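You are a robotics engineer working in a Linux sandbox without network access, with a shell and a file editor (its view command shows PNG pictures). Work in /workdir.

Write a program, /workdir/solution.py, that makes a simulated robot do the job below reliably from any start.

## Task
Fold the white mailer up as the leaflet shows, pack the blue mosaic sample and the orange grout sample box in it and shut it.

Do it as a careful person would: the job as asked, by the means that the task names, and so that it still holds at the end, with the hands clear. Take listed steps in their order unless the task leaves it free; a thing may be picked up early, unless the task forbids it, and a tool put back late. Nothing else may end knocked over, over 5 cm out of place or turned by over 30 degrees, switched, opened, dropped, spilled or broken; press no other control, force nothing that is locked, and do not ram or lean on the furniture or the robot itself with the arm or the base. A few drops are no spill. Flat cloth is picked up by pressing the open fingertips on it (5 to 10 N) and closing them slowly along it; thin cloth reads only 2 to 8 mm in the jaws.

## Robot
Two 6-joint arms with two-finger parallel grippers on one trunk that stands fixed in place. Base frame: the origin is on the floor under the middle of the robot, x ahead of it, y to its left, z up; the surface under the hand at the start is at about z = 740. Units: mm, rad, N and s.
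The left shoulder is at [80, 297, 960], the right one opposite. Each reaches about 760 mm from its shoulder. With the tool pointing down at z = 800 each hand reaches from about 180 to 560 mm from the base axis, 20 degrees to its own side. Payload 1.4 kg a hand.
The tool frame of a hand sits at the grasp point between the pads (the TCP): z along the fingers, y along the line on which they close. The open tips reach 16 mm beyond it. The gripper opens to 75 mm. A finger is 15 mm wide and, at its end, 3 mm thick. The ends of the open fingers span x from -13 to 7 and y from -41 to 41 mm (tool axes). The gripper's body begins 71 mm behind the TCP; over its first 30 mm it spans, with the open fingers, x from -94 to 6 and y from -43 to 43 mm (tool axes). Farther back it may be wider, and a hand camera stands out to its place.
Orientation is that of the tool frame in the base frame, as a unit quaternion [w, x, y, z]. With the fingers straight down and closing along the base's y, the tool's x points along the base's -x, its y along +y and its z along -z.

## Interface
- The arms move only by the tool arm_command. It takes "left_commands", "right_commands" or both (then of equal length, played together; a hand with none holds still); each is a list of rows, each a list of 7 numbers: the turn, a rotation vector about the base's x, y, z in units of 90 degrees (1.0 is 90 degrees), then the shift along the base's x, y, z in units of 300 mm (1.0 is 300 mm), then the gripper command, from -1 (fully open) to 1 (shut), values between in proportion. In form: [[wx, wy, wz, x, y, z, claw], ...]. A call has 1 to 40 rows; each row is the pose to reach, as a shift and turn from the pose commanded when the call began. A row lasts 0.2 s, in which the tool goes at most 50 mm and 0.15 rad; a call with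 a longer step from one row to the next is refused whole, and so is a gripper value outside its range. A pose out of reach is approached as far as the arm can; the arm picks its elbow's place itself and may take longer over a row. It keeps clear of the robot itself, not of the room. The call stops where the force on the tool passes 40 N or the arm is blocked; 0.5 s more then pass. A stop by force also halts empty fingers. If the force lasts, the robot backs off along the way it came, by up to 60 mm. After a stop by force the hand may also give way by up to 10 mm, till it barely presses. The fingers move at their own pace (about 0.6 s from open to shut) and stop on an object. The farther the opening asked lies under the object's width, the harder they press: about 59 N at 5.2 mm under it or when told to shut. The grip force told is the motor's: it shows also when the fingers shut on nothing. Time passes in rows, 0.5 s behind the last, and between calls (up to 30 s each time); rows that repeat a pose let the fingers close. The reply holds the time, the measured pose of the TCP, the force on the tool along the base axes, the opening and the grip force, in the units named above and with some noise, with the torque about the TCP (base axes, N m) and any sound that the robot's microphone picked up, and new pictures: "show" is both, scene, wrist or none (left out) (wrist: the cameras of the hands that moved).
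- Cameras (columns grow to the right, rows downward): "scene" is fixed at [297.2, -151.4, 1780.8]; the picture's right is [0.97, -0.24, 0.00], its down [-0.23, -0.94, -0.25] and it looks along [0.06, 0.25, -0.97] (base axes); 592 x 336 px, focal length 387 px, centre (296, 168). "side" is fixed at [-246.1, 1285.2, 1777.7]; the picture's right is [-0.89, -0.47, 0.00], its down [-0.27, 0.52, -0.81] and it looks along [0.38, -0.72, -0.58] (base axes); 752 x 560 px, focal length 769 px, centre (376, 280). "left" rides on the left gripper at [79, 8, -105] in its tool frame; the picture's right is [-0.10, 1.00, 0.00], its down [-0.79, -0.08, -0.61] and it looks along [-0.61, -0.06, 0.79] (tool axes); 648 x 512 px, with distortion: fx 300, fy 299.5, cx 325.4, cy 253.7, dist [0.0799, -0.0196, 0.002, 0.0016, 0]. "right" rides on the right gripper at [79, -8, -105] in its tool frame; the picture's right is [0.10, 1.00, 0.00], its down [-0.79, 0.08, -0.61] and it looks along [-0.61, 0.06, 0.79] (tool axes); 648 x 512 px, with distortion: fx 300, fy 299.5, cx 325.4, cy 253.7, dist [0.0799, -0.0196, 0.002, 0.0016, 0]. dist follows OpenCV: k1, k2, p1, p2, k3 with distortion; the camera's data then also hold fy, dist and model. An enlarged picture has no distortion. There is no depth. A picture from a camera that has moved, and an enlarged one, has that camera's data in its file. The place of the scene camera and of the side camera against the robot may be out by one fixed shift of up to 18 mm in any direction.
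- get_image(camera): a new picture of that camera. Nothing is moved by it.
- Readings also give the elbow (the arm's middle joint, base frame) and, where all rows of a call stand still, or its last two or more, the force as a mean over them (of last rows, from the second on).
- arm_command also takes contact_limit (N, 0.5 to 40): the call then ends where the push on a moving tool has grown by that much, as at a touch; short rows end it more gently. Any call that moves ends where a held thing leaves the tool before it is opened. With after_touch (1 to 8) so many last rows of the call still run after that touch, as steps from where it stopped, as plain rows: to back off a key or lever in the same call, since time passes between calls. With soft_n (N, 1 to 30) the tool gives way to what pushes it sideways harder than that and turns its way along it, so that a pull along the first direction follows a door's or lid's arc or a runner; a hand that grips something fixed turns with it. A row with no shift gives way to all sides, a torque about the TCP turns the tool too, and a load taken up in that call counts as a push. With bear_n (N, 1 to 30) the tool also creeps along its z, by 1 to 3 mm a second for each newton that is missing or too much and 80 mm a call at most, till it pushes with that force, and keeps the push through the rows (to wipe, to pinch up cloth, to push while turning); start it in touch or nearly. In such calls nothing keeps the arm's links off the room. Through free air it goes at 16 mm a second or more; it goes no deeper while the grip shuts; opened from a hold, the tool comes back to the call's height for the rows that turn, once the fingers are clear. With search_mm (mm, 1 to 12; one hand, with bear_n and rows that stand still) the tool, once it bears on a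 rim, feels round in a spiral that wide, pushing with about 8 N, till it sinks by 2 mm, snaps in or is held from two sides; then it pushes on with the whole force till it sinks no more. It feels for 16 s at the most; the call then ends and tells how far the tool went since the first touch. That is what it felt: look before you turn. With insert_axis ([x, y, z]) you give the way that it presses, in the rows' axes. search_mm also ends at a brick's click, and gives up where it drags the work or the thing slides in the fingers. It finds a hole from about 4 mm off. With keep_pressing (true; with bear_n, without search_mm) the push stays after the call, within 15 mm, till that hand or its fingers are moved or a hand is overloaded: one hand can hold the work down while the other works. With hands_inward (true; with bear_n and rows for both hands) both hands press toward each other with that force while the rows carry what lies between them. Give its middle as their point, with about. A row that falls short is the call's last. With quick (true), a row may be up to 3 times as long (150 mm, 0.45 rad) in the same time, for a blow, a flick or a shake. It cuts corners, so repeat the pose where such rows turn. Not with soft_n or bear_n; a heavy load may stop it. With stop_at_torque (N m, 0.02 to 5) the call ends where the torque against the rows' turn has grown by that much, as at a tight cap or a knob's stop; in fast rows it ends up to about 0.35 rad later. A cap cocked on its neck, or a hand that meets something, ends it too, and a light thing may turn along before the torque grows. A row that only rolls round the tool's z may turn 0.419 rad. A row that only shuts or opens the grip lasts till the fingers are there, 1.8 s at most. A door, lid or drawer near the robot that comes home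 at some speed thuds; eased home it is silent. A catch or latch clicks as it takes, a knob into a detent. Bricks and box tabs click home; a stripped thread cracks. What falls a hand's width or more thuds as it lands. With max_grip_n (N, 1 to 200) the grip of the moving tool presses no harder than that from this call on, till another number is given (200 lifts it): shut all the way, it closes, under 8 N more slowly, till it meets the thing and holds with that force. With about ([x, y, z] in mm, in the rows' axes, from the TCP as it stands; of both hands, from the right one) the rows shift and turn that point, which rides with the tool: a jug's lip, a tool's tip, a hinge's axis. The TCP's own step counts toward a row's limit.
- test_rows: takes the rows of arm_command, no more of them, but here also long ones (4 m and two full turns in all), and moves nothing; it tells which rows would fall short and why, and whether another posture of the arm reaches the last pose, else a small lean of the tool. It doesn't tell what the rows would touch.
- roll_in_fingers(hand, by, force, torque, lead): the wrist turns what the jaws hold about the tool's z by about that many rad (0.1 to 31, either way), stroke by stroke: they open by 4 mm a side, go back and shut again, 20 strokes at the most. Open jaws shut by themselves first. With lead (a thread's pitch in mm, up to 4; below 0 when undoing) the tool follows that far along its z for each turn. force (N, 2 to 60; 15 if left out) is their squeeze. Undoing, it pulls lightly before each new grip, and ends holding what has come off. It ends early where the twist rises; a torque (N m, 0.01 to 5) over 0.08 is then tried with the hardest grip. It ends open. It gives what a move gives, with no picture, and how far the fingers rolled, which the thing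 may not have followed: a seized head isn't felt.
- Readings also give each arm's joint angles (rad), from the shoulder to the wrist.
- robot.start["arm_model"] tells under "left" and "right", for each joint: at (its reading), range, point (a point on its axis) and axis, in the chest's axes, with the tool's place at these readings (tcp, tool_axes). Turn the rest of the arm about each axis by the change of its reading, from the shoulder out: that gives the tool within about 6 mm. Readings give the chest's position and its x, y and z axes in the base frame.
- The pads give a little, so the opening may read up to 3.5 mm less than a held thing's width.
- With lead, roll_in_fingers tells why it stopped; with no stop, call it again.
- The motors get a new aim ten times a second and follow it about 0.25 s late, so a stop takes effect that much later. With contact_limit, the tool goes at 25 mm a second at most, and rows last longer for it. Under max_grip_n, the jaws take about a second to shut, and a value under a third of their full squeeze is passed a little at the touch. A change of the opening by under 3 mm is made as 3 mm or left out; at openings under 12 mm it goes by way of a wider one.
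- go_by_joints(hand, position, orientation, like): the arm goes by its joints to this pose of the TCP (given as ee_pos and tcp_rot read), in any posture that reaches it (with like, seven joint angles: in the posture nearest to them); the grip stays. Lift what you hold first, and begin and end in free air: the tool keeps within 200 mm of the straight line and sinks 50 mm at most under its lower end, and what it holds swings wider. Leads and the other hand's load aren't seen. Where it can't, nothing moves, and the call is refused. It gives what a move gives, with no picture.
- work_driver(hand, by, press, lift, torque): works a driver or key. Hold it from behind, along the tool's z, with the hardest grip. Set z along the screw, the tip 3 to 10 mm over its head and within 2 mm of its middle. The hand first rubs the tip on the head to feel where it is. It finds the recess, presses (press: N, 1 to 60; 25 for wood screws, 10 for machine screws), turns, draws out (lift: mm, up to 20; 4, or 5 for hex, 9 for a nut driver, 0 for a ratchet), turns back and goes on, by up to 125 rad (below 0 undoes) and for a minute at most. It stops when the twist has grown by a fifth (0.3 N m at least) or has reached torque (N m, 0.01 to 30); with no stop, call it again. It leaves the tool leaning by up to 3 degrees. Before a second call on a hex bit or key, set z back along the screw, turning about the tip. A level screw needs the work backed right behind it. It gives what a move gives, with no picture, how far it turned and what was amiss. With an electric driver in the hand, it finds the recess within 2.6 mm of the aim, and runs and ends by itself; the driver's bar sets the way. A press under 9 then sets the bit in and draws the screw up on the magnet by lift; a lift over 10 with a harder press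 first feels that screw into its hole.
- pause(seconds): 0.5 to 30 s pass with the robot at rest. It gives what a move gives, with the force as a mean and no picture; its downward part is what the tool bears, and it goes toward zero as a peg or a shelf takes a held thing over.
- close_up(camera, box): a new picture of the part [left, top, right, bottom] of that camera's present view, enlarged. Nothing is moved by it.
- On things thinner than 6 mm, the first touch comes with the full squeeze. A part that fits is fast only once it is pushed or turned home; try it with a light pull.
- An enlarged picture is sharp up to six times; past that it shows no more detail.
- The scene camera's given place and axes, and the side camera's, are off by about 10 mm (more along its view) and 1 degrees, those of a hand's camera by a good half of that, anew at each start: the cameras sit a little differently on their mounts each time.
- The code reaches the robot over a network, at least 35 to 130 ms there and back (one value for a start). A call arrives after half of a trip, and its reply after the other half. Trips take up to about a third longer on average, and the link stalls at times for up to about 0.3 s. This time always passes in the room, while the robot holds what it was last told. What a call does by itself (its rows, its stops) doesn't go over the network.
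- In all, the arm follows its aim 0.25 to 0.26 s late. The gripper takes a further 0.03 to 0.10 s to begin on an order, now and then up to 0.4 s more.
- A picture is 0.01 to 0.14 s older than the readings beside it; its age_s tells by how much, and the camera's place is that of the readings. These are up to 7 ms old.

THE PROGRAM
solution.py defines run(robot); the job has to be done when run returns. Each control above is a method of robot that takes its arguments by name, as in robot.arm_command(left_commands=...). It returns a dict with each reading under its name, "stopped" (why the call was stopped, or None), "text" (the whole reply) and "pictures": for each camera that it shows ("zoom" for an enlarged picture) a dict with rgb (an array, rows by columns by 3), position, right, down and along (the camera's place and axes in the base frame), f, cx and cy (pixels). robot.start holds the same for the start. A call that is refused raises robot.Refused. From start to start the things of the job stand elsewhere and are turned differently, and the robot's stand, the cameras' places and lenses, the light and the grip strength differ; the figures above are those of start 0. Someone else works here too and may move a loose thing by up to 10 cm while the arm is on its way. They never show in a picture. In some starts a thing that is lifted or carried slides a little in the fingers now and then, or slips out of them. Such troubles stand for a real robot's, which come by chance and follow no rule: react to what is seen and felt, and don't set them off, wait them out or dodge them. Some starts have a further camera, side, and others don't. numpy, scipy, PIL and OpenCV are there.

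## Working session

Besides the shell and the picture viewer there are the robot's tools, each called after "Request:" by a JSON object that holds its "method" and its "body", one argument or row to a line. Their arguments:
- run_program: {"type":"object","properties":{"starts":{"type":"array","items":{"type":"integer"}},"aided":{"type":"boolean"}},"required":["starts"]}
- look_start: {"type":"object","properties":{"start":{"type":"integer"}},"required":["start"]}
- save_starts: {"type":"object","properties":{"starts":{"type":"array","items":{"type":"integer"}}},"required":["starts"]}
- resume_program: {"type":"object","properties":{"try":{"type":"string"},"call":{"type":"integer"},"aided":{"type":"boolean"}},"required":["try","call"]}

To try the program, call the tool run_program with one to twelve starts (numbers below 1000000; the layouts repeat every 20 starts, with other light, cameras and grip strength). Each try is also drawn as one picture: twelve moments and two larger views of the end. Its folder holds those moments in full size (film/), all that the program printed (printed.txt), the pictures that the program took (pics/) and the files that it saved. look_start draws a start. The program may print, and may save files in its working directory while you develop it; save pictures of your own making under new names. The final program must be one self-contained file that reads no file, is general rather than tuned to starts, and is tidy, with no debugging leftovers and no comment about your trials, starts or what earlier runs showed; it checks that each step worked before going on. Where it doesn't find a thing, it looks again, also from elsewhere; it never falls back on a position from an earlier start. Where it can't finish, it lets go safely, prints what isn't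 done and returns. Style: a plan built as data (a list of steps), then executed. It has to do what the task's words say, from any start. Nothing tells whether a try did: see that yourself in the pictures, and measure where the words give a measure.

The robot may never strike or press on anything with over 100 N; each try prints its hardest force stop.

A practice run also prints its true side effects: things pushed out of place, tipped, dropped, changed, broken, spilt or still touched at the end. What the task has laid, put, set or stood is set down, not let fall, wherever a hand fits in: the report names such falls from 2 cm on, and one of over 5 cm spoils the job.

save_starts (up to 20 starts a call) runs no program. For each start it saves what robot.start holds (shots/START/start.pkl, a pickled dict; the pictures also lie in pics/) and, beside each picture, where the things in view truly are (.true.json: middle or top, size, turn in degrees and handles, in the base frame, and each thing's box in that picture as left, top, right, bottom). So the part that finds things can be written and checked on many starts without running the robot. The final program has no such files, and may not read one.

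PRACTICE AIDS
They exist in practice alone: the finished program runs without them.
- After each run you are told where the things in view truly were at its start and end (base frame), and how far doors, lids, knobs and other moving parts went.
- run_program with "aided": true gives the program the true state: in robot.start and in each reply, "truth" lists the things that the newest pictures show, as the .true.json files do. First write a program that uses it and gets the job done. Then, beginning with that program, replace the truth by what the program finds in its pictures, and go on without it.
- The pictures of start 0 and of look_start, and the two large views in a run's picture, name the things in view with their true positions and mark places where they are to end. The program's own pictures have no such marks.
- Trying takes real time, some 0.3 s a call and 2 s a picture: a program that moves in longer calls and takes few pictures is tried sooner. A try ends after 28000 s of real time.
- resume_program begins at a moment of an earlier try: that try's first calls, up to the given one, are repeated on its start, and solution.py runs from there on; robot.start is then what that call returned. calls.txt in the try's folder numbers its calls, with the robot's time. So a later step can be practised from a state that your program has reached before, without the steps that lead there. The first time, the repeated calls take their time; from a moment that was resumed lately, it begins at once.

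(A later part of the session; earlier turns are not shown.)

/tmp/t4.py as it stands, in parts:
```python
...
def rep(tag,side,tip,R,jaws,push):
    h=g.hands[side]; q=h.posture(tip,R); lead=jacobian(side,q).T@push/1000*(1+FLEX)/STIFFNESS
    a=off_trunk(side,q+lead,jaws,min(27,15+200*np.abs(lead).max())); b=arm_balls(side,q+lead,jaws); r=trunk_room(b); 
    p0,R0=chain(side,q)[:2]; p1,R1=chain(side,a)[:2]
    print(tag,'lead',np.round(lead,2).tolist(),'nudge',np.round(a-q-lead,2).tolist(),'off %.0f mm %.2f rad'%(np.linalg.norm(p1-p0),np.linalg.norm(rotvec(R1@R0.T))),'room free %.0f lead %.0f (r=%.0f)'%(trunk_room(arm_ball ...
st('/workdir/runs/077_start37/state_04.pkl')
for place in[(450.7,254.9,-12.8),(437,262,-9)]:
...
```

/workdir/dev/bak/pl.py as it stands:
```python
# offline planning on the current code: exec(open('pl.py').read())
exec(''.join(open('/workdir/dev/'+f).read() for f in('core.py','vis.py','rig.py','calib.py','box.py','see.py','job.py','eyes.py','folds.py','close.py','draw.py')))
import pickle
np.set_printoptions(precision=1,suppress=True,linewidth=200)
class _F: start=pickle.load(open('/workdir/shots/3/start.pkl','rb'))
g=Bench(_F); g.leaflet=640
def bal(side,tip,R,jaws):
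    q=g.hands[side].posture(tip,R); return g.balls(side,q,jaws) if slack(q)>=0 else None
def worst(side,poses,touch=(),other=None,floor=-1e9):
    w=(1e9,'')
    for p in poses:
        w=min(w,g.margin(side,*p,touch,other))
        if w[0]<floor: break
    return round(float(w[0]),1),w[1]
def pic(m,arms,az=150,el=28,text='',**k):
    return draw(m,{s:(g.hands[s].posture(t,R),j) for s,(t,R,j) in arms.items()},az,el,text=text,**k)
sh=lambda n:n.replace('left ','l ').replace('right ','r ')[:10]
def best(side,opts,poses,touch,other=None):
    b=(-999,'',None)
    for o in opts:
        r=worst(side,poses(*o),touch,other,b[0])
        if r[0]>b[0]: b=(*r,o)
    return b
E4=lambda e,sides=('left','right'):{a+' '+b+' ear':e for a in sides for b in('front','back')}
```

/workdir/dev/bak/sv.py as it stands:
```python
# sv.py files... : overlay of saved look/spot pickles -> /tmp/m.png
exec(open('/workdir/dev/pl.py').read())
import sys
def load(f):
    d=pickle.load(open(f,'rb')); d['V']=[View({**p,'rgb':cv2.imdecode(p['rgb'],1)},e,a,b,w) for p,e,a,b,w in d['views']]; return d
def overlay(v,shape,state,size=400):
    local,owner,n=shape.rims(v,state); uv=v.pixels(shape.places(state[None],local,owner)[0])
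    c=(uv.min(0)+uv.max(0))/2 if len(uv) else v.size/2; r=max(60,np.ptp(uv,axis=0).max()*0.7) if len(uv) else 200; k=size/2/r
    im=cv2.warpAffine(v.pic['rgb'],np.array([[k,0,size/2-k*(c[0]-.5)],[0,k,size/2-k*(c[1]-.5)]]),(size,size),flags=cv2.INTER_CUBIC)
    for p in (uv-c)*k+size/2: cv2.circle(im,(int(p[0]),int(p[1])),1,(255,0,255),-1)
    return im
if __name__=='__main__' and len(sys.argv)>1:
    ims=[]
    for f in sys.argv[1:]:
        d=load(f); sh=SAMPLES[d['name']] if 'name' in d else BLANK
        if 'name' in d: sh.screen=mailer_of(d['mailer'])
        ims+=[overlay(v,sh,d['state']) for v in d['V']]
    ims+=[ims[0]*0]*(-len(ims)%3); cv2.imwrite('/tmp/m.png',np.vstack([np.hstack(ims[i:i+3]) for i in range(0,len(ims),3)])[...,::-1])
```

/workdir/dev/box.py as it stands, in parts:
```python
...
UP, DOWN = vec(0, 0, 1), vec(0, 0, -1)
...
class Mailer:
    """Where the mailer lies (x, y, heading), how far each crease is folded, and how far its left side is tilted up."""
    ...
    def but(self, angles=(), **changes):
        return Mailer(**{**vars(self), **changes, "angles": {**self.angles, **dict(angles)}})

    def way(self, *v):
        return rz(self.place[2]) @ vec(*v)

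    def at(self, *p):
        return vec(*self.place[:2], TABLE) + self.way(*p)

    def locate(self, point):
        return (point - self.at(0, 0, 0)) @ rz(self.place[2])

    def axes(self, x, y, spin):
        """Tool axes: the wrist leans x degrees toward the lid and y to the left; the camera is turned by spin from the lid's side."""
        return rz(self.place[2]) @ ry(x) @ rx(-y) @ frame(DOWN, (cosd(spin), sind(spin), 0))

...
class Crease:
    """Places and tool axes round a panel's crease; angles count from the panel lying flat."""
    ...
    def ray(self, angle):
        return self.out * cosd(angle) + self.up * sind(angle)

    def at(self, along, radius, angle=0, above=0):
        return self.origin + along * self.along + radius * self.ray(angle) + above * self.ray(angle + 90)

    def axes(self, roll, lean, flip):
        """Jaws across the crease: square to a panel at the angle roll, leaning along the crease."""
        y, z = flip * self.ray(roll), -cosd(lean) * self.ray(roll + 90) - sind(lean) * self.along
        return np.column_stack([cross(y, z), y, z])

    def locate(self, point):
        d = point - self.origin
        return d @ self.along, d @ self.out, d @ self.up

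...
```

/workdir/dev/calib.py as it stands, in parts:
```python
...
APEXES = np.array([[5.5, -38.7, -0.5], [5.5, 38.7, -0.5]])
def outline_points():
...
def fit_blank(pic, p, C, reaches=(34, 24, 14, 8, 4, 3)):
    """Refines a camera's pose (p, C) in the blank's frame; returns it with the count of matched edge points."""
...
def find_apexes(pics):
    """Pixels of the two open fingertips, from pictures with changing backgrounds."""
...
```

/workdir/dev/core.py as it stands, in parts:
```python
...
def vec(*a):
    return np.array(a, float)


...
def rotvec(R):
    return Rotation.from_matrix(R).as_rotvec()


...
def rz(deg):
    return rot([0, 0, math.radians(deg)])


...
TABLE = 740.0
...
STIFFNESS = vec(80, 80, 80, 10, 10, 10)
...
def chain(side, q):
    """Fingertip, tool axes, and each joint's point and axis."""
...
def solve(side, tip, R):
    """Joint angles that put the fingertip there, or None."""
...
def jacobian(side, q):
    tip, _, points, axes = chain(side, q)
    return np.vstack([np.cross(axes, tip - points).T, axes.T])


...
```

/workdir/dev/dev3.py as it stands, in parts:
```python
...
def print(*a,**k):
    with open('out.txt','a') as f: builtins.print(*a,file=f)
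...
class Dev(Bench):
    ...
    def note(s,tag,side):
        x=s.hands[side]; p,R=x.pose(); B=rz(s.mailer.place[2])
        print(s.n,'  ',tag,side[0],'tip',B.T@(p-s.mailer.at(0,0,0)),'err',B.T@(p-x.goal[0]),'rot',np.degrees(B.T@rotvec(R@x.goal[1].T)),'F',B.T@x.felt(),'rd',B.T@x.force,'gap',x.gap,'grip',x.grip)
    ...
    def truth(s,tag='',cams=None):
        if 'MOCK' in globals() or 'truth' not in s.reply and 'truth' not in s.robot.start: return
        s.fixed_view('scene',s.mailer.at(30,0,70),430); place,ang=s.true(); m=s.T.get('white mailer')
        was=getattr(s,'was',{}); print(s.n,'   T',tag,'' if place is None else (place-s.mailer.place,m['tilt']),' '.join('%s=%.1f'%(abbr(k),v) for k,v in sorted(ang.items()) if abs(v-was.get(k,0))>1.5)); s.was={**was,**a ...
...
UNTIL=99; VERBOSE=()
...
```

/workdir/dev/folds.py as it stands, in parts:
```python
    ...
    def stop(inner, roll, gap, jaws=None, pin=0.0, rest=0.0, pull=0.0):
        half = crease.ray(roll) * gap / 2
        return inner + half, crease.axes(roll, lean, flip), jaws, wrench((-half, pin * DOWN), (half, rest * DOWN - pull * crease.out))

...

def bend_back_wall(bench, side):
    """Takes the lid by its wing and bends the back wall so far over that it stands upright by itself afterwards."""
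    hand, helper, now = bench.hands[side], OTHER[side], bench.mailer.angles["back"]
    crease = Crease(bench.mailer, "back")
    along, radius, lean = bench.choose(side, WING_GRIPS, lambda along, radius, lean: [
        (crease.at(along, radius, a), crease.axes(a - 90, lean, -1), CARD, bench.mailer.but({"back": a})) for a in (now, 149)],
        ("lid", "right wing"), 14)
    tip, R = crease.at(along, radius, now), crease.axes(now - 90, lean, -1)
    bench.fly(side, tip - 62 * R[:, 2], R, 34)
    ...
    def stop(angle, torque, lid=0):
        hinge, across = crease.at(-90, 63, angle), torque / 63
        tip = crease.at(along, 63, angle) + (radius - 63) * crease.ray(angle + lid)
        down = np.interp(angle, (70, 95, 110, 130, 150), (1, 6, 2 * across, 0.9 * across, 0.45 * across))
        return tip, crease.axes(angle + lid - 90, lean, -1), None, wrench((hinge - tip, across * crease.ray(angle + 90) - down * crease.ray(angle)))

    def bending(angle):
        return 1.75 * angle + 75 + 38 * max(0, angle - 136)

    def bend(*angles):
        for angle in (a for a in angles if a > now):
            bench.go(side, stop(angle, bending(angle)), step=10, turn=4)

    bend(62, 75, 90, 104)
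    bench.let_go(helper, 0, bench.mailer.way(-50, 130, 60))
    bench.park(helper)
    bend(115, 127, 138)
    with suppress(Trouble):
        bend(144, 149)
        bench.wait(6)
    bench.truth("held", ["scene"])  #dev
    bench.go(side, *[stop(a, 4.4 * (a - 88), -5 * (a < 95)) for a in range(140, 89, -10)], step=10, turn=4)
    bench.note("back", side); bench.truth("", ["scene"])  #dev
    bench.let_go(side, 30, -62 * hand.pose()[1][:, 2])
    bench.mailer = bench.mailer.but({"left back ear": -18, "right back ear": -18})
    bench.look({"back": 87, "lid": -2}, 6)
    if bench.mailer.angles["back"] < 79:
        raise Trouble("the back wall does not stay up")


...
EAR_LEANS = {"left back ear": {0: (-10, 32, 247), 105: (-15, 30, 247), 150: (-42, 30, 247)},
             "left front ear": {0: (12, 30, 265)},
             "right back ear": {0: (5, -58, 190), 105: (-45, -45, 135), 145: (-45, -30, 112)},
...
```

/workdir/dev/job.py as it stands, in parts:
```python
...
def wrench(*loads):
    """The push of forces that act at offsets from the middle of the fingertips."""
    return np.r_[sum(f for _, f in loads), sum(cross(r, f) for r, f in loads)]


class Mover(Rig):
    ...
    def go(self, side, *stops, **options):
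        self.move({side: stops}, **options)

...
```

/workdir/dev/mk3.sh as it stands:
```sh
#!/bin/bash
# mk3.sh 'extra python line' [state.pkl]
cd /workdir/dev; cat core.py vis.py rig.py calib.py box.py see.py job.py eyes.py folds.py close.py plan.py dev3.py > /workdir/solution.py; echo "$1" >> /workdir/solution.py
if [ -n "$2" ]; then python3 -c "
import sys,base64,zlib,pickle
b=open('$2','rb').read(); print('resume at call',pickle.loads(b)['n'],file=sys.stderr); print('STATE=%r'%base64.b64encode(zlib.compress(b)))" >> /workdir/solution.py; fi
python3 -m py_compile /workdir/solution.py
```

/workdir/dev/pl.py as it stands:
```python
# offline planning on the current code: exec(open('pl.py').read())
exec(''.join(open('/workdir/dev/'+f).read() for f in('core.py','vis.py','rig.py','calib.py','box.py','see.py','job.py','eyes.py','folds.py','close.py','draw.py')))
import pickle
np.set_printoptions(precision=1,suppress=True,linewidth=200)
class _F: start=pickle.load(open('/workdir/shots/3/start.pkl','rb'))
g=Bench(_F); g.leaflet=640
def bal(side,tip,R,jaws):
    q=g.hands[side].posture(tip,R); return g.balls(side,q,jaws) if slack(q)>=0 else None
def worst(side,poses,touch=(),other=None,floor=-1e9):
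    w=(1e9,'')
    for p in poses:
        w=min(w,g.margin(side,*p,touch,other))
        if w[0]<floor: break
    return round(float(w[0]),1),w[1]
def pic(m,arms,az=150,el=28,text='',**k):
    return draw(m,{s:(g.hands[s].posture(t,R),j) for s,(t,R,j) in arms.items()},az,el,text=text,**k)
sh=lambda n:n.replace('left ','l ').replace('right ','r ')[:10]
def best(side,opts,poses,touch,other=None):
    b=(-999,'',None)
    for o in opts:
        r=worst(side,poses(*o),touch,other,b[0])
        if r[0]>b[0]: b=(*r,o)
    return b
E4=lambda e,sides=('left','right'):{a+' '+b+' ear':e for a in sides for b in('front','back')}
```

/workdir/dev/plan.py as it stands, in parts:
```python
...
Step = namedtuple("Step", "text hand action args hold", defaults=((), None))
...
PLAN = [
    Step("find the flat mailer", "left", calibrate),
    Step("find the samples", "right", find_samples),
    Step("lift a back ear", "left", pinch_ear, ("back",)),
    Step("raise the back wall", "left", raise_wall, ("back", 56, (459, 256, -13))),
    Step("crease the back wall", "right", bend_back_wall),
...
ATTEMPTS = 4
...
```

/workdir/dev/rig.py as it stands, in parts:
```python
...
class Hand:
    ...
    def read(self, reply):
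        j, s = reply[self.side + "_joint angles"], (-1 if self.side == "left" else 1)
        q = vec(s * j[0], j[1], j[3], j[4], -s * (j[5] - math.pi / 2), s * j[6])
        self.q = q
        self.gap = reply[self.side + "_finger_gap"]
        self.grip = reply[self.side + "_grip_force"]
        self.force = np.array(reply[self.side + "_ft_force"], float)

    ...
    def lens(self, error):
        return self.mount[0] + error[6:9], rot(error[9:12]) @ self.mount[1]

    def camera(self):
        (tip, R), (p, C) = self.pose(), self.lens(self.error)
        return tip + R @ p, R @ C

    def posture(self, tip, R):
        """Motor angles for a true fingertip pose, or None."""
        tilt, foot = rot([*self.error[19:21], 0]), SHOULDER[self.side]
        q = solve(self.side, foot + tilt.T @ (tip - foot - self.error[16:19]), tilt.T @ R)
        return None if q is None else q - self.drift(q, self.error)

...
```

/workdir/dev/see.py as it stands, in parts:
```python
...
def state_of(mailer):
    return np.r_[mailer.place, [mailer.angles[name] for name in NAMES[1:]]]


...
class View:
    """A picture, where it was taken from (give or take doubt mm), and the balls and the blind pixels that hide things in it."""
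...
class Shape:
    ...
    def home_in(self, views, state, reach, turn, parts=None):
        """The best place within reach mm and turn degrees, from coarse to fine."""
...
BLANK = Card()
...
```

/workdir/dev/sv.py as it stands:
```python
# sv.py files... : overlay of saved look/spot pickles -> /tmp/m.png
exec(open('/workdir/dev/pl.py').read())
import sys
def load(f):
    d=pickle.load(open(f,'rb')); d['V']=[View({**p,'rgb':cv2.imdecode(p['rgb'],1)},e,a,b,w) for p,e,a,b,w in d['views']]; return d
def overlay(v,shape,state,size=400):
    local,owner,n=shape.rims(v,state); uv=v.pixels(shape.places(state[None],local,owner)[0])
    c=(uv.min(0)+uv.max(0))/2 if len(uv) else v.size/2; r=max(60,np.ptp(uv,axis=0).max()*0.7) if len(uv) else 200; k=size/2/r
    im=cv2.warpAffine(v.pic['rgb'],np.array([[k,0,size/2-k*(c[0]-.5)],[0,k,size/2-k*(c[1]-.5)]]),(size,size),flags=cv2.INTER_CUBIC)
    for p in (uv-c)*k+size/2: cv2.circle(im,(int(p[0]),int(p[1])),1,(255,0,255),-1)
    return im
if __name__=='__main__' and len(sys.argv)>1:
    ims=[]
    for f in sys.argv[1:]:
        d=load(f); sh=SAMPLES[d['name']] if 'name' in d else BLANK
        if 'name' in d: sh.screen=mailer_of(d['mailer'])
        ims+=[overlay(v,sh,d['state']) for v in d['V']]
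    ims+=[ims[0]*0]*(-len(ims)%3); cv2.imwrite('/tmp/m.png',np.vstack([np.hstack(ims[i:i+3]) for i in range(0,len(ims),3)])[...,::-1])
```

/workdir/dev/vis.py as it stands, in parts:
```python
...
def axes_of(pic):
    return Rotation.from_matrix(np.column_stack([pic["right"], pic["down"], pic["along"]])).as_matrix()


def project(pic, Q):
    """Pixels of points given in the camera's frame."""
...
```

```bash
cd /workdir/dev; cat > cal.py <<'E'
# cal.py RUN : replays the calibration from the saved wrist pictures
exec(open('/workdir/dev/pl.py').read())
import sys,json,glob
def pic_of(f):
    d=json.load(open(f)); d={k:(np.array(v) if isinstance(v,list) and k!='dist' else v) for k,v in d.items()}; d['rgb']=cv2.imread(f[:-5]+'.png')[...,::-1].copy(); return d
run='/workdir/runs/'+sys.argv[1]
d=pickle.load(open(run+'/state_01.pkl','rb')); place=d['mailer'][:3]; print(place, json.load(open(run+'/pics/000_left.json')).keys())
for s,v in d['hands'].items(): g.hands[s].__dict__.update({k:x for k,x in v.items() if k!='pic'})
ims=[]
for side in('right','left'):
    h=g.hands[side]; k=0
    for f in sorted(glob.glob(run+'/pics/0[0-6]*_%s.json'%side))[1:]:
        pic=pic_of(f); R=axes_of(pic)@h.mount[1].T; tip=pic['position']-R@h.mount[0]; h.q=solve(side,tip,R); h.aim=h.q+0
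        view=View(pic,*h.camera(),np.zeros((0,4)),8); seeming=BLANK.home_in([view],state_of(Mailer(place)),20,8)
        origin,B=vec(*seeming[:2],TABLE),rz(seeming[2]); p,C=h.camera(); p1,C1,info,n,share=fit_blank(pic,B.T@(p-origin),B.T@C)
        origin,B=vec(*place[:2],TABLE),rz(place[2])
        print(f[-14:-5],np.round(h.q,2).tolist(),n,'%.2f'%share,'dp',p1-B.T@(p-origin),'dC',np.degrees(rotvec(C1@(B.T@C).T)))
        im=pic['rgb'].copy()
        for u in project(pic,(outline_points()[0]-p1)@C1): cv2.circle(im,(int(np.clip(u[0],-9,999)),int(np.clip(u[1],-9,999))),1,(255,0,255),-1)
        if side=='right': ims.append(cv2.resize(im,(400,316)))
        k+=1
        if k==8: break
ims+=[ims[0]*0]*(-len(ims)%4); cv2.imwrite('/tmp/m.png',np.vstack([np.hstack(ims[i:i+4]) for i in range(0,len(ims),4)])[...,::-1])
E
python3 cal.py 077_start37
```

```text
[288.3 216.5   4.8] dict_keys(['position', 'right', 'down', 'along', 'f', 'cx', 'cy', 'fy', 'dist', 'model', 'age_s'])
009_right [1.16, 0.92, 1.24, 0.33, 0.38, 1.54] 208 1.00 dp [-0.8  0.3 -0.1] dC [-0.1  0.   0.2]
012_right [0.87, 0.77, 1.49, 0.8, 0.59, 1.31] 324 0.98 dp [-0.8  0.2 -1.1] dC [-0.1  0.1  0.3]
016_right [1.02, 0.92, 0.88, 0.99, 0.1, 0.67] 381 0.99 dp [-0.5 -0.5  0.4] dC [-0.2  0.1 -0. ]
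019_right [1.11, 0.79, 1.29, 0.65, -0.21, -0.75] 393 1.00 dp [-0.6  0.3 -0.5] dC [-0.1 -0.  -0.1]
023_right [1.11, 0.68, 1.54, 0.62, 0.07, 1.54] 363 0.98 dp [-2.2  0.3 -1. ] dC [0.  0.2 0.3]
026_right [1.08, 0.92, 1.05, 1.13, 0.04, 1.35] 343 0.99 dp [-2.   1.3  0.4] dC [0.1 0.1 0.1]
030_right [1.28, 0.99, 1.12, 0.83, -0.58, -0.76] 285 0.98 dp [-0.6  1.6  0.1] dC [-0.1 -0.1 -0.3]
033_right [1.11, 0.96, 0.93, 0.66, 0.11, -1.56] 269 0.99 dp [-2.6  1.9 -0.4] dC [-0.1 -0.3  0.1]
/038_left [-0.13, 0.41, 2.03, 1.1, -0.29, -1.11] 183 1.00 dp [ 2.   1.4 -0.9] dC [ 0.  -0.1 -0. ]
/042_left [-0.73, 0.59, 1.95, 1.05, 0.21, 0.25] 193 0.99 dp [-1.2  0.3 -0.4] dC [-0.2  0.1  0.2]
/045_left [-0.7, 0.19, 2.3, 0.67, 0.34, 0.39] 275 0.99 dp [-3.  -0.9 -1. ] dC [-0.1 -0.1 -0.2]
/048_left [-0.69, 0.33, 2.13, 1.08, 0.21, -0.51] 240 0.94 dp [-0.9 -1.9 -1.2] dC [-0.  -0.1 -0.2]
/052_left [0.37, 0.13, 2.39, 0.4, -0.46, -0.4] 242 1.00 dp [ 0.4  1.2 -0.4] dC [-0.  -0.  -0.2]
/056_left [-0.9, -0.01, 2.33, 0.7, 0.29, 0.42] 269 1.00 dp [-3.1  0.2 -0.5] dC [ 0.  -0.1  0.2]
/059_left [-0.48, 0.27, 2.08, 0.68, -0.23, -1.08] 284 0.99 dp [-0.5  0.1 -0.1] dC [ 0.2 -0.2 -0.3]
/063_left [0.35, 0.19, 2.43, 0.66, -0.38, -0.2] 259 0.98 dp [ 1.3  0.9 -0.3] dC [-0.  -0.  -0.2]
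```

```bash
cd /workdir/dev; cat > apx.py <<'E'
exec(open('/workdir/dev/pl.py').read())
import sys,json,glob
def pic_of(f):
    d=json.load(open(f)); d={k:(np.array(v) if isinstance(v,list) and k!='dist' else v) for k,v in d.items()}; d['rgb']=cv2.imread(f[:-5]+'.png')[...,::-1].copy(); return d
ims=[]
for r in sys.argv[1:]:
  run='/workdir/runs/'+r
  try: d=pickle.load(open(run+'/state_01.pkl','rb'))
  except: continue
  for side in('right','left'):
    h=g.hands[side]; h.__dict__.update({k:x for k,x in d['hands'][side].items() if k!='pic'})
    pics=[pic_of(f) for f in sorted(glob.glob(run+'/pics/0[0-6]*_%s.json'%side))[1:9]]
    a=find_apexes(pics); p,C=h.lens(h.error); b=project(pics[0],(APEXES-p)@C); print(r,side,a.ravel(),(b-a).ravel())
    st=np.percentile([pic["rgb"] for pic in pics],85,axis=0).astype(np.uint8)[150:300,170:490]; st=cv2.resize(st,None,fx=2,fy=2)
    for u in a: cv2.circle(st,(int((u[0]-170)*2),int((u[1]-150)*2)),3,(255,0,0),1)
    for u in b: cv2.circle(st,(int((u[0]-170)*2),int((u[1]-150)*2)),2,(0,255,0),-1)
    ims.append(st)
cv2.imwrite('/tmp/m.png',np.vstack([np.hstack(ims[i:i+2]) for i in range(0,min(len(ims),4),2)])[...,::-1])
E
python3 apx.py 077_start37 077_start22 077_start26 077_start30 076_start21 076_start24 076_start28 076_start39
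```

```text
077_start37 right [234.5 226.4 409.1 239.2] [ 0.4  0.1 -0.3  0.2]
077_start37 left [223.  219.8 394.8 205.9] [ 0.2  0.1 -0.1 -0. ]
077_start22 right [237.1 218.  409.5 233.9] [ 0.1  0.2 -0.1 -0. ]
077_start22 left [237.4 228.2 416.8 210.5] [ 0.1 -0.1 -0.   0.2]
077_start26 right [241.3 220.  412.7 234.1] [ 0.2  0.1 -0.3  0.1]
077_start26 left [242.  228.1 410.5 213. ] [ 0.4  0.  -0.3  0.2]
077_start30 right [255.5 232.  410.  244.1] [ 0.5  0.3 -0.3  0.1]
077_start30 left [259.  231.9 430.6 217.6] [ 0.5  0.2 -0.2  0. ]
076_start21 right [228.  228.2 411.3 243.5] [ 0.3  0.1 -0.2 -0.1]
076_start21 left [242.  243.2 400.  228.9] [ 0.2 -0.  -0.3  0.3]
076_start24 right [233.  221.8 401.7 236.4] [ 0.1  0.  -0.1  0.1]
076_start24 left [249.3 230.5 412.3 215.5] [ 0.3 -0.  -0.5  0.2]
076_start28 right [225.8 213.5 416.8 231. ] [ 0.2  0.2 -0.2  0. ]
076_start28 left [261.  233.4 432.7 218.5] [ 0.3  0.  -0.2  0.1]
076_start39 right [231.4 215.9 397.6 230.4] [ 0.2  0.2 -0.3  0. ]
076_start39 left [242.9 231.4 423.  216.5] [ 0.2  0.1 -0.3  0.1]
```

View /tmp/m.png

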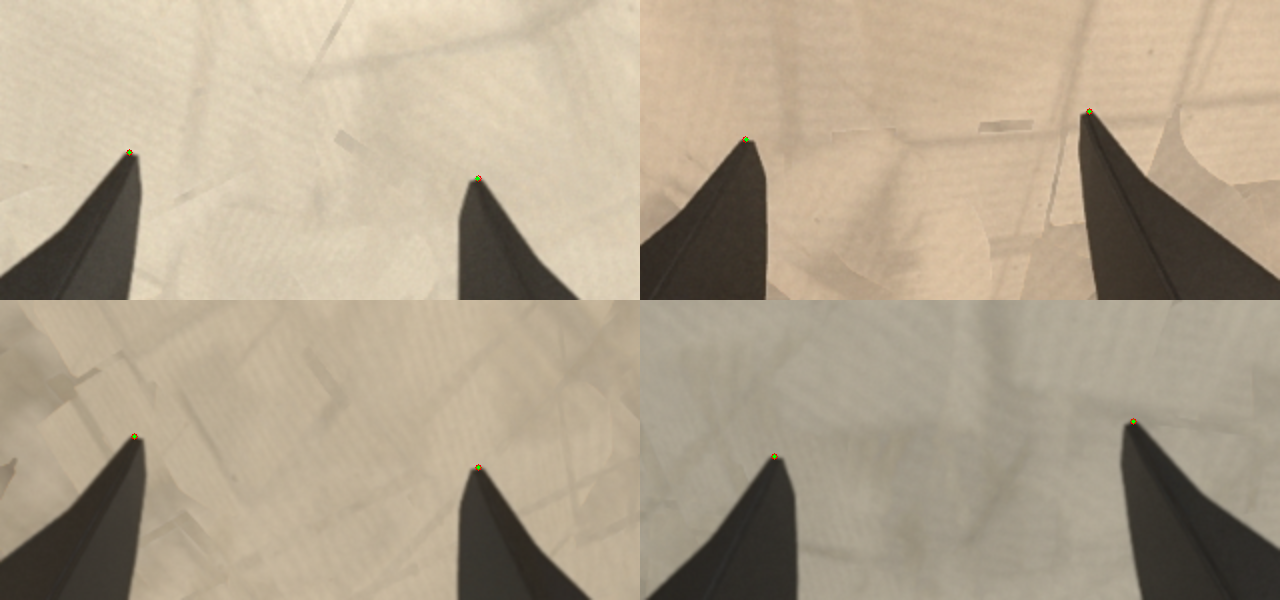

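```bash
cd /workdir/dev; for d in /workdir/runs/07[567]_start*; do echo ${d##*/} $(awk '/^STEP 2 /{p=1} /^STEP 3 /{p=0} /^STEP 5 /{p=1} /^STEP 6 /{p=0} p' $d/out.txt | grep -E "squeeze|rolled" | sed 's/ rot \[[^]]*\]//; s/ rd \[[^]]*\]//; s/  */ /g; s/^[0-9]* //; s/ l tip//; s/ err \[[^]]*\]//;' | awk '{ if($1=="rolled") printf "-> %s %s | ", $(NF-2), $NF; else printf "%s ", $0}' | sed 's/squeeze //g'); done
```

```text
075_start19 [ 92.5 129.1 4. ] F [ 0. -2.9 -21.8] gap 62.0 grip 14.4 -> 60.1 4.9 | [-89.2 131.1 5.2] F [ -0.1 -3.3 -20.8] gap 61.7 grip 11.6 -> 60.1 3.0 |
075_start3 [ 92. 129.6 2.2] F [ -0. -2.3 -24.2] gap 61.6 grip 11.6 -> 59.8 1.3 | [-90.6 130. 2.5] F [ -0.3 -2.6 -20.3] gap 61.0 grip 8.8 -> 59.4 0.2 |
075_start4 [ 90.2 128.3 4.3] F [ -0.2 -2.3 -21.5] gap 62.5 grip 14.5 -> 60.5 4.1 | [-92.7 128.8 3.6] F [ 0. -3. -23.9] gap 63.0 grip 14.4 -> 60.8 4.2 |
076_start21 [ 92.2 127.5 1.9] F [ -0. -1.7 -20.8] gap 62.3 grip 16.1 -> 60.3 4.2 | [-87.9 130.5 2.4] F [ -0.1 -3.3 -21.3] gap 61.1 grip 6.1 -> 59.5 0.0 |
076_start22 [ 91. 130.1 5.3] F [ 0.8 -2.9 -21.5] gap 61.6 grip 10.0 -> 60.0 1.9 | [-87.6 129.9 5. ] F [ -0.2 -2.4 -21.7] gap 61.7 grip 10.6 -> 60.0 0.6 |
076_start24 [ 90.6 129.3 4.1] F [ 0.2 -3. -21.8] gap 62.3 grip 12.3 -> 60.3 2.2 | [-90.7 130.1 4.1] F [ 0.1 -3. -21. ] gap 61.9 grip 10.4 -> 60.0 0.5 |
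076_start26 [ 88.9 129.2 6.2] F [ 0.5 -3.1 -25.8] gap 61.1 grip 9.6 -> 59.4 0.5 | [-89.4 129.3 5.5] F [ 0.4 -3. -21.5] gap 61.9 grip 16.8 -> 59.8 3.5 |
076_start28 [ 88.4 127.5 2.7] F [ -0. -2.7 -21.8] gap 61.9 grip 10.7 -> 60.0 2.1 | [-86.9 132.3 3.3] F [ 0.2 -3.4 -21. ] gap 61.6 grip 9.1 -> 59.9 0.0 |
076_start30 [ 91.4 130.4 7. ] F [ -0.4 -3.4 -22.1] gap 61.7 grip 12.9 -> 59.8 2.6 | [-88.4 130. 4.8] F [ 0.6 -3. -22.1] gap 61.4 grip 12.1 -> 59.8 2.9 |
076_start37
076_start39 [ 93.7 129.6 3.9] F [ 0. -2.9 -21.6] gap 61.5 grip 7.9 -> 59.8 0.1 | [-88.7 131.5 4.5] F [ -0.1 -3.2 -20.8] gap 60.9 grip 4.9 -> 59.3 0.1 |
077_start22 [ 89.7 129.8 5.6] F [ 0.4 -3.2 -24.3] gap 62.5 grip 13.2 -> 60.6 3.0 | [-89.6 130.1 5.3] F [ 0.6 -3.2 -22. ] gap 62.5 grip 15.0 -> 60.4 4.1 |
077_start26 [ 92.7 130. 6.4] F [ 0.1 -3.2 -25.4] gap 61.7 grip 14.8 -> 60.1 3.0 | [-89.7 129.7 5.5] F [ 0.2 -2.8 -21.9] gap 62.6 grip 17.3 -> 60.3 2.9 |
077_start30 [ 90.9 129.2 6.9] F [ -0.9 -3. -21.6] gap 61.4 grip 12.2 -> 59.8 2.3 | [-90. 130.2 4.7] F [ 0.6 -3.1 -21.6] gap 61.7 grip 12.7 -> 59.8 1.9 |
077_start37 [ 91.1 129.6 3.3] F [ 0.2 -2.9 -19.9] gap 62.1 grip 16.1 -> 60.2 4.5 | [-81.1 135.1 2.5] F [ 0.3 -3.4 -30.1] gap 60.9 grip 4.9 -> 58.5 0.1 | [-85.7 134.6 2.7] F [ 0.4 -3.4 -29.5] gap 60.5 grip 4.1 -> 58.5 0.2 | [-94.5 128.8 1.5] F [ 0.4 -3.4 -27.6] gap 60.4 grip 2.3 -> 59.0 0.1 |
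```

```bash
cd /workdir/dev; cat > /tmp/t5.py <<'E'
exec(open('/tmp/t4.py').read().split("st('/workdir")[0])
d=st('/workdir/runs/077_start37/state_05.pkl')
for place in[(414,281,-2.2),(437,265,-12),(445,258,-12)]:
  c=Crease(Mailer(place),'left front ear')
  for flip in(1,-1):
    half=c.ray(-2.5)*31; inner=c.at(-90,-3,0,2)
    rep('pinch %d %d'%(place[0],flip),'left',inner+half,c.axes(-2.5,0,flip),62,wrench((-half,24*DOWN),(half,2*DOWN-6*c.out)))
    print(np.round(g.hands['left'].posture(inner+half,c.axes(-2.5,0,flip)),2).tolist())
d=st('/workdir/runs/077_start37/state_10.pkl'); m=g.mailer; print(m.place,m.angles['back'],m.angles['left back ear'])
first,last=(Crease(m.but({"back":a}),'left back ear').at(123,28,m.angles['left back ear']) for a in(m.angles['back'],93)); print(m.locate(first),m.locate(last))
R=m.axes(-27,0,270)
rep('first','left',first,R,0,np.r_[DOWN,0,0,0]); rep('last','left',last,R,0,np.r_[m.way(-1.2,0,-3),0,0,0])
h=g.hands['left']; q=h.posture(last,R); J=jacobian('left',q)[:3]; C=J/STIFFNESS@J.T/1000; B=rz(m.place[2]); print(np.round(B.T@C@B,2).tolist(),np.round(q,2).tolist())
E
python3 /tmp/t5.py; python3 sv.py /workdir/runs/077_start37/look_368.pkl /workdir/runs/077_start37/look_380.pkl
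```

```text
pinch 414 1 lead [-0.02, 0.1, 0.06, -0.07, -0.06, -0.02] nudge [0.0, 0.0, -0.0, 0.0, 0.0, -0.0] off 51 mm 0.11 rad room free 50 lead 34 (r=22)
[0.38, 0.58, 2.05, 0.51, -0.05, 0.42]
pinch 414 -1 lead [-0.02, 0.1, 0.08, 0.15, 0.05, 0.02] nudge [-0.0, -0.0, -0.01, -0.03, -0.01, -0.01] off 94 mm 0.29 rad room free 59 lead -7 (r=14)
[0.51, 0.38, 2.41, 0.36, -0.05, -2.59]
pinch 437 1 lead [-0.02, 0.11, 0.06, -0.06, -0.07, -0.02] nudge [0.0, 0.0, -0.0, 0.0, 0.0, 0.0] off 65 mm 0.14 rad room free 101 lead 80 (r=22)
[0.31, 0.7, 1.83, 0.61, -0.05, 0.52]
pinch 437 -1 lead [-0.02, 0.11, 0.08, 0.15, 0.06, 0.02] nudge [-0.0, -0.0, -0.0, -0.0, 0.0, 0.0] off 114 mm 0.36 rad room free 101 lead 29 (r=14)
[0.45, 0.5, 2.2, 0.45, -0.05, -2.48]
pinch 445 1 lead [-0.02, 0.12, 0.07, -0.06, -0.07, -0.02] nudge [-0.0, 0.0, 0.0, 0.0, 0.0, -0.0] off 66 mm 0.14 rad room free 109 lead 88 (r=22)
[0.28, 0.71, 1.8, 0.62, -0.05, 0.5]
pinch 445 -1 lead [-0.02, 0.12, 0.08, 0.15, 0.06, 0.02] nudge [0.0, 0.0, -0.0, 0.0, 0.0, -0.0] off 115 mm 0.36 rad room free 109 lead 36 (r=14)
[0.42, 0.51, 2.18, 0.46, -0.05, -2.51]
[402.  220.5  -0.7] 69.97095550976276 71.29681656621118
[ 59.3 109.   66. ] [ 34.4 109.   59. ]
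first lead [0.0, 0.01, 0.0, 0.01, 0.01, 0.0] nudge [0.0, -0.0, -0.0, 0.0, -0.0, 0.0] off 7 mm 0.02 rad room free 183 lead 180 (r=30)
last lead [0.0, 0.02, 0.02, 0.06, 0.02, 0.01] nudge [-0.0, 0.0, -0.0, 0.0, 0.0, -0.0] off 31 mm 0.10 rad room free 158 lead 146 (r=30)
[[7.15, 1.45, 4.56], [1.45, 5.53, 0.2], [4.56, 0.2, 4.11]] [0.26, 0.32, 2.32, 0.02, -0.13, -1.32]
```

View /tmp/m.png

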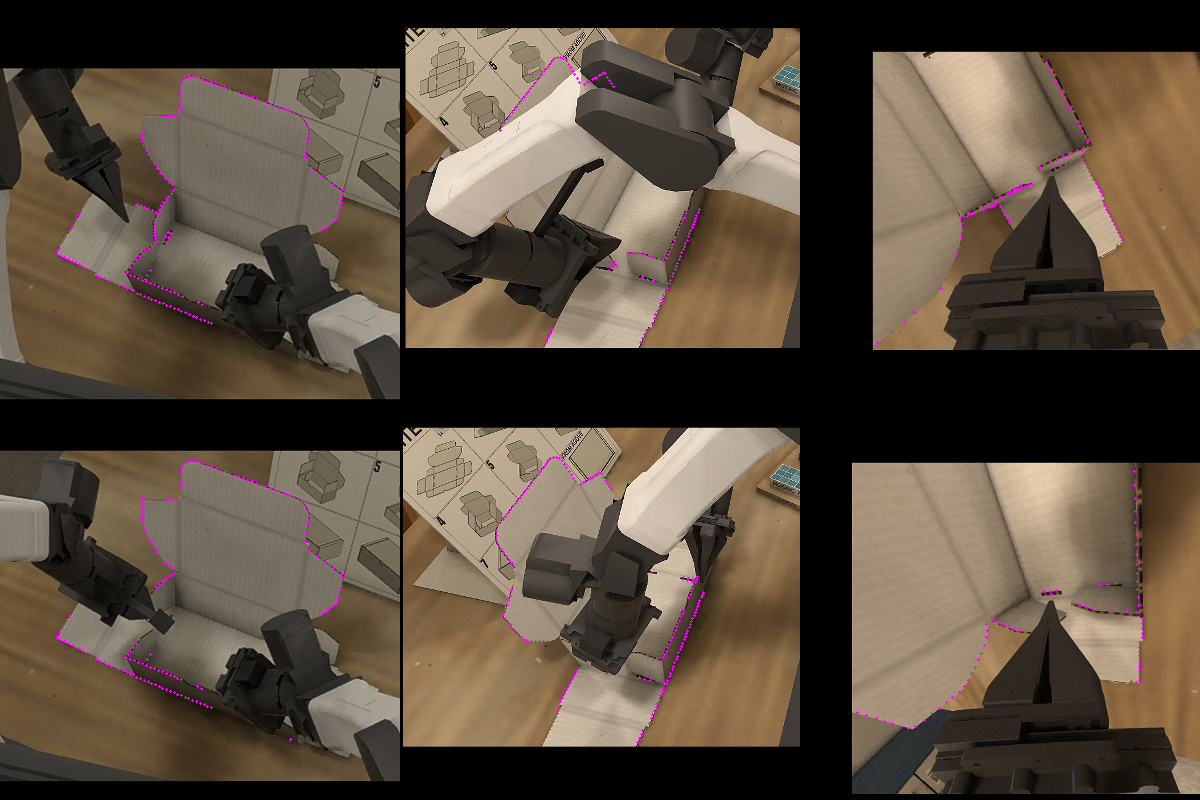

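```bash
cd /workdir/dev; python3 - <<'E'
src=open('folds.py').read()
a=src.index('def bend_back_wall'); b=src.index('    with suppress(Trouble):\n        bend(144, 149)')
x=src[a:b].replace('def bend_back_wall','def probe')+'''
    def lag(): 
        (p,R,_,_),(p1,R1,_,_)=chain(side,hand.q),chain(side,hand.aim); return 'lag %.0f mm %.2f rad %s'%(np.linalg.norm(p1-p),np.linalg.norm(rotvec(R1@R.T)),np.round(hand.aim-hand.q,2).tolist())
    def attempt(tag,calls):
        try:
            for c in calls:
                bench.go(side,*[stop(a,bending(a)) for a in c],step=10,turn=4); print(tag,c[-1],lag()); bench.note('',side)
        except Trouble as e: print(tag,c[-1],'HALT',str(e)[:60],np.round(hand.q,2).tolist())
        bench.truth(tag,['scene'])
        for a in(130,138):
            with suppress(Trouble): bench.go(side,stop(a,bending(a)),step=10,turn=4)
    print(lag(),np.round(hand.q,2).tolist()); bench.truth('138')
    attempt('small calls',[[a] for a in(139.5,141,142.5,144,145.5,147,149)])
    attempt('slow rows',[list(np.arange(138.5,149.1,0.5))])
    attempt('jump',[[149]])
    attempt('far',[[a] for a in(144,147,150,152,154,156)])
PLAN[4]=Step('probe','right',probe); UNTIL=5; ATTEMPTS=1
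'''
open('/tmp/x.py','w').write(x)
E
./mk3.sh "$(cat /tmp/x.py)" ../runs/077_start37/state_04.pkl
```

```text
resume at call 110
```

Request:
{"method": "resume_program", "body": {
  "try": "077_start37",
  "call": 110,
  "aided": true
}}

```text
start 37: the program ran to its end; ended at 217 s after 47 calls; force stops 0; side effects: sample mailer right dust is still touched; picture: runs/078_start37/film.png
truly, at the start (base frame, mm): white mailer middle [296.0, 219.0, 741.0], turned -84.0 degrees; blue mosaic sample middle [244.0, -138.0, 760.0], turned 162.0 degrees; white mailer inside top [300.0, 220.0, 743.0], turned -84.0 degrees; orange grout sample box middle [213.0, -222.0, 761.0], turned 157.0 degrees; white mailer right inner wall middle [316.0, 16.0, 741.0], turned to 0.0 degrees (shut 90.0, open 0.0); white mailer back wall middle [391.0, 229.0, 741.0], turned to -0.0 degrees (shut 90.0, open 0.0); white mailer left outer wall middle [283.0, 354.0, 741.0], turned to 0.0 degrees (shut 90.0, open 0.0); white mailer front wall middle [201.0, 210.0, 741.0], turned to 0.0 degrees (shut 90.0, open 0.0); white mailer right wall top middle [313.0, 50.0, 741.0], turned to 0.0 degrees (shut 90.0, open 0.0); sample board middle [228.0, -180.0, 746.0], turned 160.0 degrees; white mailer left back ear middle [377.0, 357.0, 741.0], turned to 0.0 degrees (shut 90.0, open 0.0); white mailer left wall top middle [280.0, 388.0, 741.0], turned to 0.0 degrees (shut 90.0, open 0.0); white mailer left front ear middle [190.0, 338.0, 741.0], turned to -0.0 degrees (shut 90.0, open 0.0); white mailer right outer wall middle [310.0, 85.0, 741.0], turned to 0.0 degrees (shut 90.0, open 0.0); white mailer right front ear middle [215.0, 82.0, 741.0], turned to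 -0.0 degrees (shut 90.0, open 0.0); white mailer left inner wall middle [276.0, 423.0, 741.0], turned to 0.0 degrees (shut 90.0, open 0.0)
truly, at the end (base frame, mm): white mailer middle [442.0, 282.0, 741.0], turned -97.0 degrees; blue mosaic sample middle [244.0, -138.0, 760.0], turned 162.0 degrees; white mailer inside top [446.0, 281.0, 743.0], turned -97.0 degrees; orange grout sample box middle [213.0, -222.0, 761.0], turned 157.0 degrees; white mailer right lid wing middle [395.0, 171.0, 823.0], turned to 0.9 degrees (shut 90.0, open 0.0); white mailer right outer wall middle [425.0, 148.0, 742.0], turned to 0.3 degrees (shut 90.0, open 0.0); white mailer right back ear middle [471.0, 150.0, 766.0], turned to -16.5 degrees (shut 90.0, open 0.0); white mailer right wall top middle [421.0, 113.0, 742.0], turned to 0.3 degrees (shut 90.0, open 0.0); white mailer right inner wall middle [417.0, 79.0, 742.0], turned to 0.0 degrees (shut 90.0, open 0.0); white mailer right front ear middle [333.0, 165.0, 743.0], turned to 1.1 degrees (shut 90.0, open 0.0); white mailer lid middle [411.0, 285.0, 823.0], turned to -6.7 degrees (shut 90.0, open 0.0); white mailer back wall middle [480.0, 277.0, 761.0], turned to 142.8 degrees (shut 90.0, open 0.0); white mailer front wall middle [347.0, 293.0, 742.0], turned to 1.1 degrees (shut 90.0, open 0.0); white mailer tuck flap middle [346.0, 293.0, 885.0], turned to -0.0 degrees (shut 90.0, open 0.0); white mailer left lid wing middle [424.0, 400.0, 824.0], turned to 0.1 degrees (shut 90.0, open 0.0); white mailer left back ear middle [501.0, 403.0, 766.0], turned to -16.0 degrees (shut 90.0, open 0.0)
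truly, parts that move: white mailer right inner wall turns from 90 (shut) to 0 (open) degrees: 0 at the start, 0 to 0 on the way, 0 at the end; white mailer back wall turns from 90 (shut) to 0 (open) degrees: -0 at the start, -0 to 146.8 on the way, 142.8 at the end; white mailer left outer wall turns from 90 (shut) to 0 (open) degrees: 0 at the start, -3 to 1.2 on the way, -3 at the end; white mailer front wall turns from 90 (shut) to 0 (open) degrees: 0 at the start, 0 to 2.5 on the way, 1.1 at the end; white mailer right wall top turns from 90 (shut) to 0 (open) degrees: 0 at the start, 0 to 0.3 on the way, 0.3 at the end; white mailer left back ear turns from 90 (shut) to 0 (open) degrees: 0 at the start, -23.8 to 38.8 on the way, -16 at the end; white mailer left wall top turns from 90 (shut) to 0 (open) degrees: 0 at the start, 0 to 1.5 on the way, 1.5 at the end; white mailer left front ear turns from 90 (shut) to 0 (open) degrees: -0 at the start, -0 to 1.3 on the way, 1.3 at the end
```

```bash
cd /workdir/dev; cat ../runs/078_start37/out.txt | sed 's/  */ /g' | cut -c1-200
```

```text
resume off 0.001
STEP 4 probe call 111
 choose right 15 ('reach', (-106, 103, -69))
117 wing grip r tip [ 113. -110. 80.9] err [-5.1 -4. -8.2] rot [-1.1 1.3 0.3] F [0.9 0.9 0.7] rd [-3.2 -2.6 0.5] gap 2.0 grip 59.8
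 choose left 18 ('lid', (-35, 15, 225))
123 t=169 look 2 256/357 [455.8 258.2 -13.5] err [ 0.1 -0. 0.7] dbt 1.4 F=-8(2) B=55(52)~1
lag 114 mm 0.33 rad [0.0, 0.07, 0.04, 0.21, 0.01, 0.03] [0.94, 0.9, 2.05, -1.21, 0.13, -0.84]
134 T 138 (array([-4.1, -0.9, -0.7]), 1) B=136.5 LBE=0.7 L=1.9 RBE=-2.4 RW=-0.8
small calls 139.5 lag 118 mm 0.35 rad [-0.0, 0.08, 0.03, 0.23, 0.01, 0.03]
135 r tip [ -11.8 -109.4 60. ] err [-4.8 0.6 -2.1] rot [-0.2 0.4 0.2] F [ 1.5 4. -10.7] rd [-2.2 -2.3 12. ] gap 2.0 grip 60.3
small calls 141 lag 133 mm 0.39 rad [-0.01, 0.08, 0.04, 0.27, 0.01, 0.04]
136 r tip [ -14.7 -107.8 59. ] err [-6.2 2.3 -1.2] rot [0.2 0.4 0.4] F [ 1.9 4.3 -12.1] rd [-0.4 -0.4 10.7] gap 2.0 grip 59.7
small calls 142.5 lag 146 mm 0.43 rad [-0.01, 0.09, 0.04, 0.3, 0.01, 0.04]
137 r tip [ -16.1 -107.9 57.1] err [-6.1 2.2 -1.2] rot [0.4 0.6 0.5] F [ 2.1 4.4 -13.3] rd [-1.1 -3. 13.6] gap 2.0 grip 59.6
small calls 144 lag 158 mm 0.47 rad [-0.01, 0.09, 0.04, 0.33, 0.01, 0.05]
138 r tip [ -18. -107.9 54.6] err [-6.5 2.2 -1.7] rot [0.4 0.7 0.7] F [ 2. 4.1 -14.2] rd [-1.7 -3.2 13.3] gap 2.0 grip 60.1
small calls 145.5 lag 170 mm 0.51 rad [-0.0, 0.1, 0.05, 0.35, 0.01, 0.06]
139 r tip [ -17. -108.6 53. ] err [-4.1 1.5 -1.3] rot [0.2 0.2 0.8] F [ 1.1 2.6 -14.8] rd [-2.1 -3.6 15.6] gap 2.0 grip 60.2
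small calls 147 lag 181 mm 0.54 rad [0.01, 0.11, 0.05, 0.38, 0.01, 0.06]
140 r tip [ -21.4 -108.4 50.2] err [-7.2 1.6 -2.2] rot [0. 0.6 1.2] F [ 0.3 1.7 -15.4] rd [ 0.3 -2.3 14.2] gap 2.0 grip 60.2
TEXT 141 ['stopped in row 2 (right hand): the arm was blocked; the commanded pose is now the measured one']
small calls 149 HALT stopped in row 2 (right hand): the arm was blocked; the comm [0.98, 1.01, 2.06, -1.43, 0.05, -1.02]
142 T small calls (array([-11.2, -1.7, 2.3]), 0) B=143.3 LBE=-20.5 L=6.0 RBE=-20.7 RW=2.1
TEXT 145 ['stopped in row 23 (right hand): the arm was blocked; the commanded pose is now the measured one']
slow rows 149.0 HALT stopped in row 23 (right hand): the arm was blocked; the com [0.99, 1.02, 2.0, -1.38, 0.07, -1.01]
146 T slow rows (array([-10.8, 15.3, 3.3]), 0) 
TEXT 149 ['stopped in row 4 (right hand): the arm was blocked; the commanded pose is now the measured one']
jump 149 HALT stopped in row 4 (right hand): the arm was blocked; the comm [0.99, 1.02, 1.99, -1.38, 0.08, -1.0]
150 T jump (array([-12.7, 19.3, 4.3]), 0) 
far 144 lag 169 mm 0.48 rad [0.0, 0.08, 0.11, 0.28, -0.04, 0.04]
153 r tip [-25.2 -94.6 51.5] err [-13.8 15.4 -4.8] rot [-0.1 2. 3.7] F [ -7.3 -20.1 -5.7] rd [-3.7 -4.8 17.2] gap 2.0 grip 60.4
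TEXT 154 ['stopped in row 2 (right hand): the arm was blocked; the commanded pose is now the measured one']
far 147 HALT stopped in row 2 (right hand): the arm was blocked; the comm [0.98, 0.99, 2.02, -1.36, 0.11, -0.99]
155 T far (array([-21.8, 17.5, 5.3]), 0) 
```

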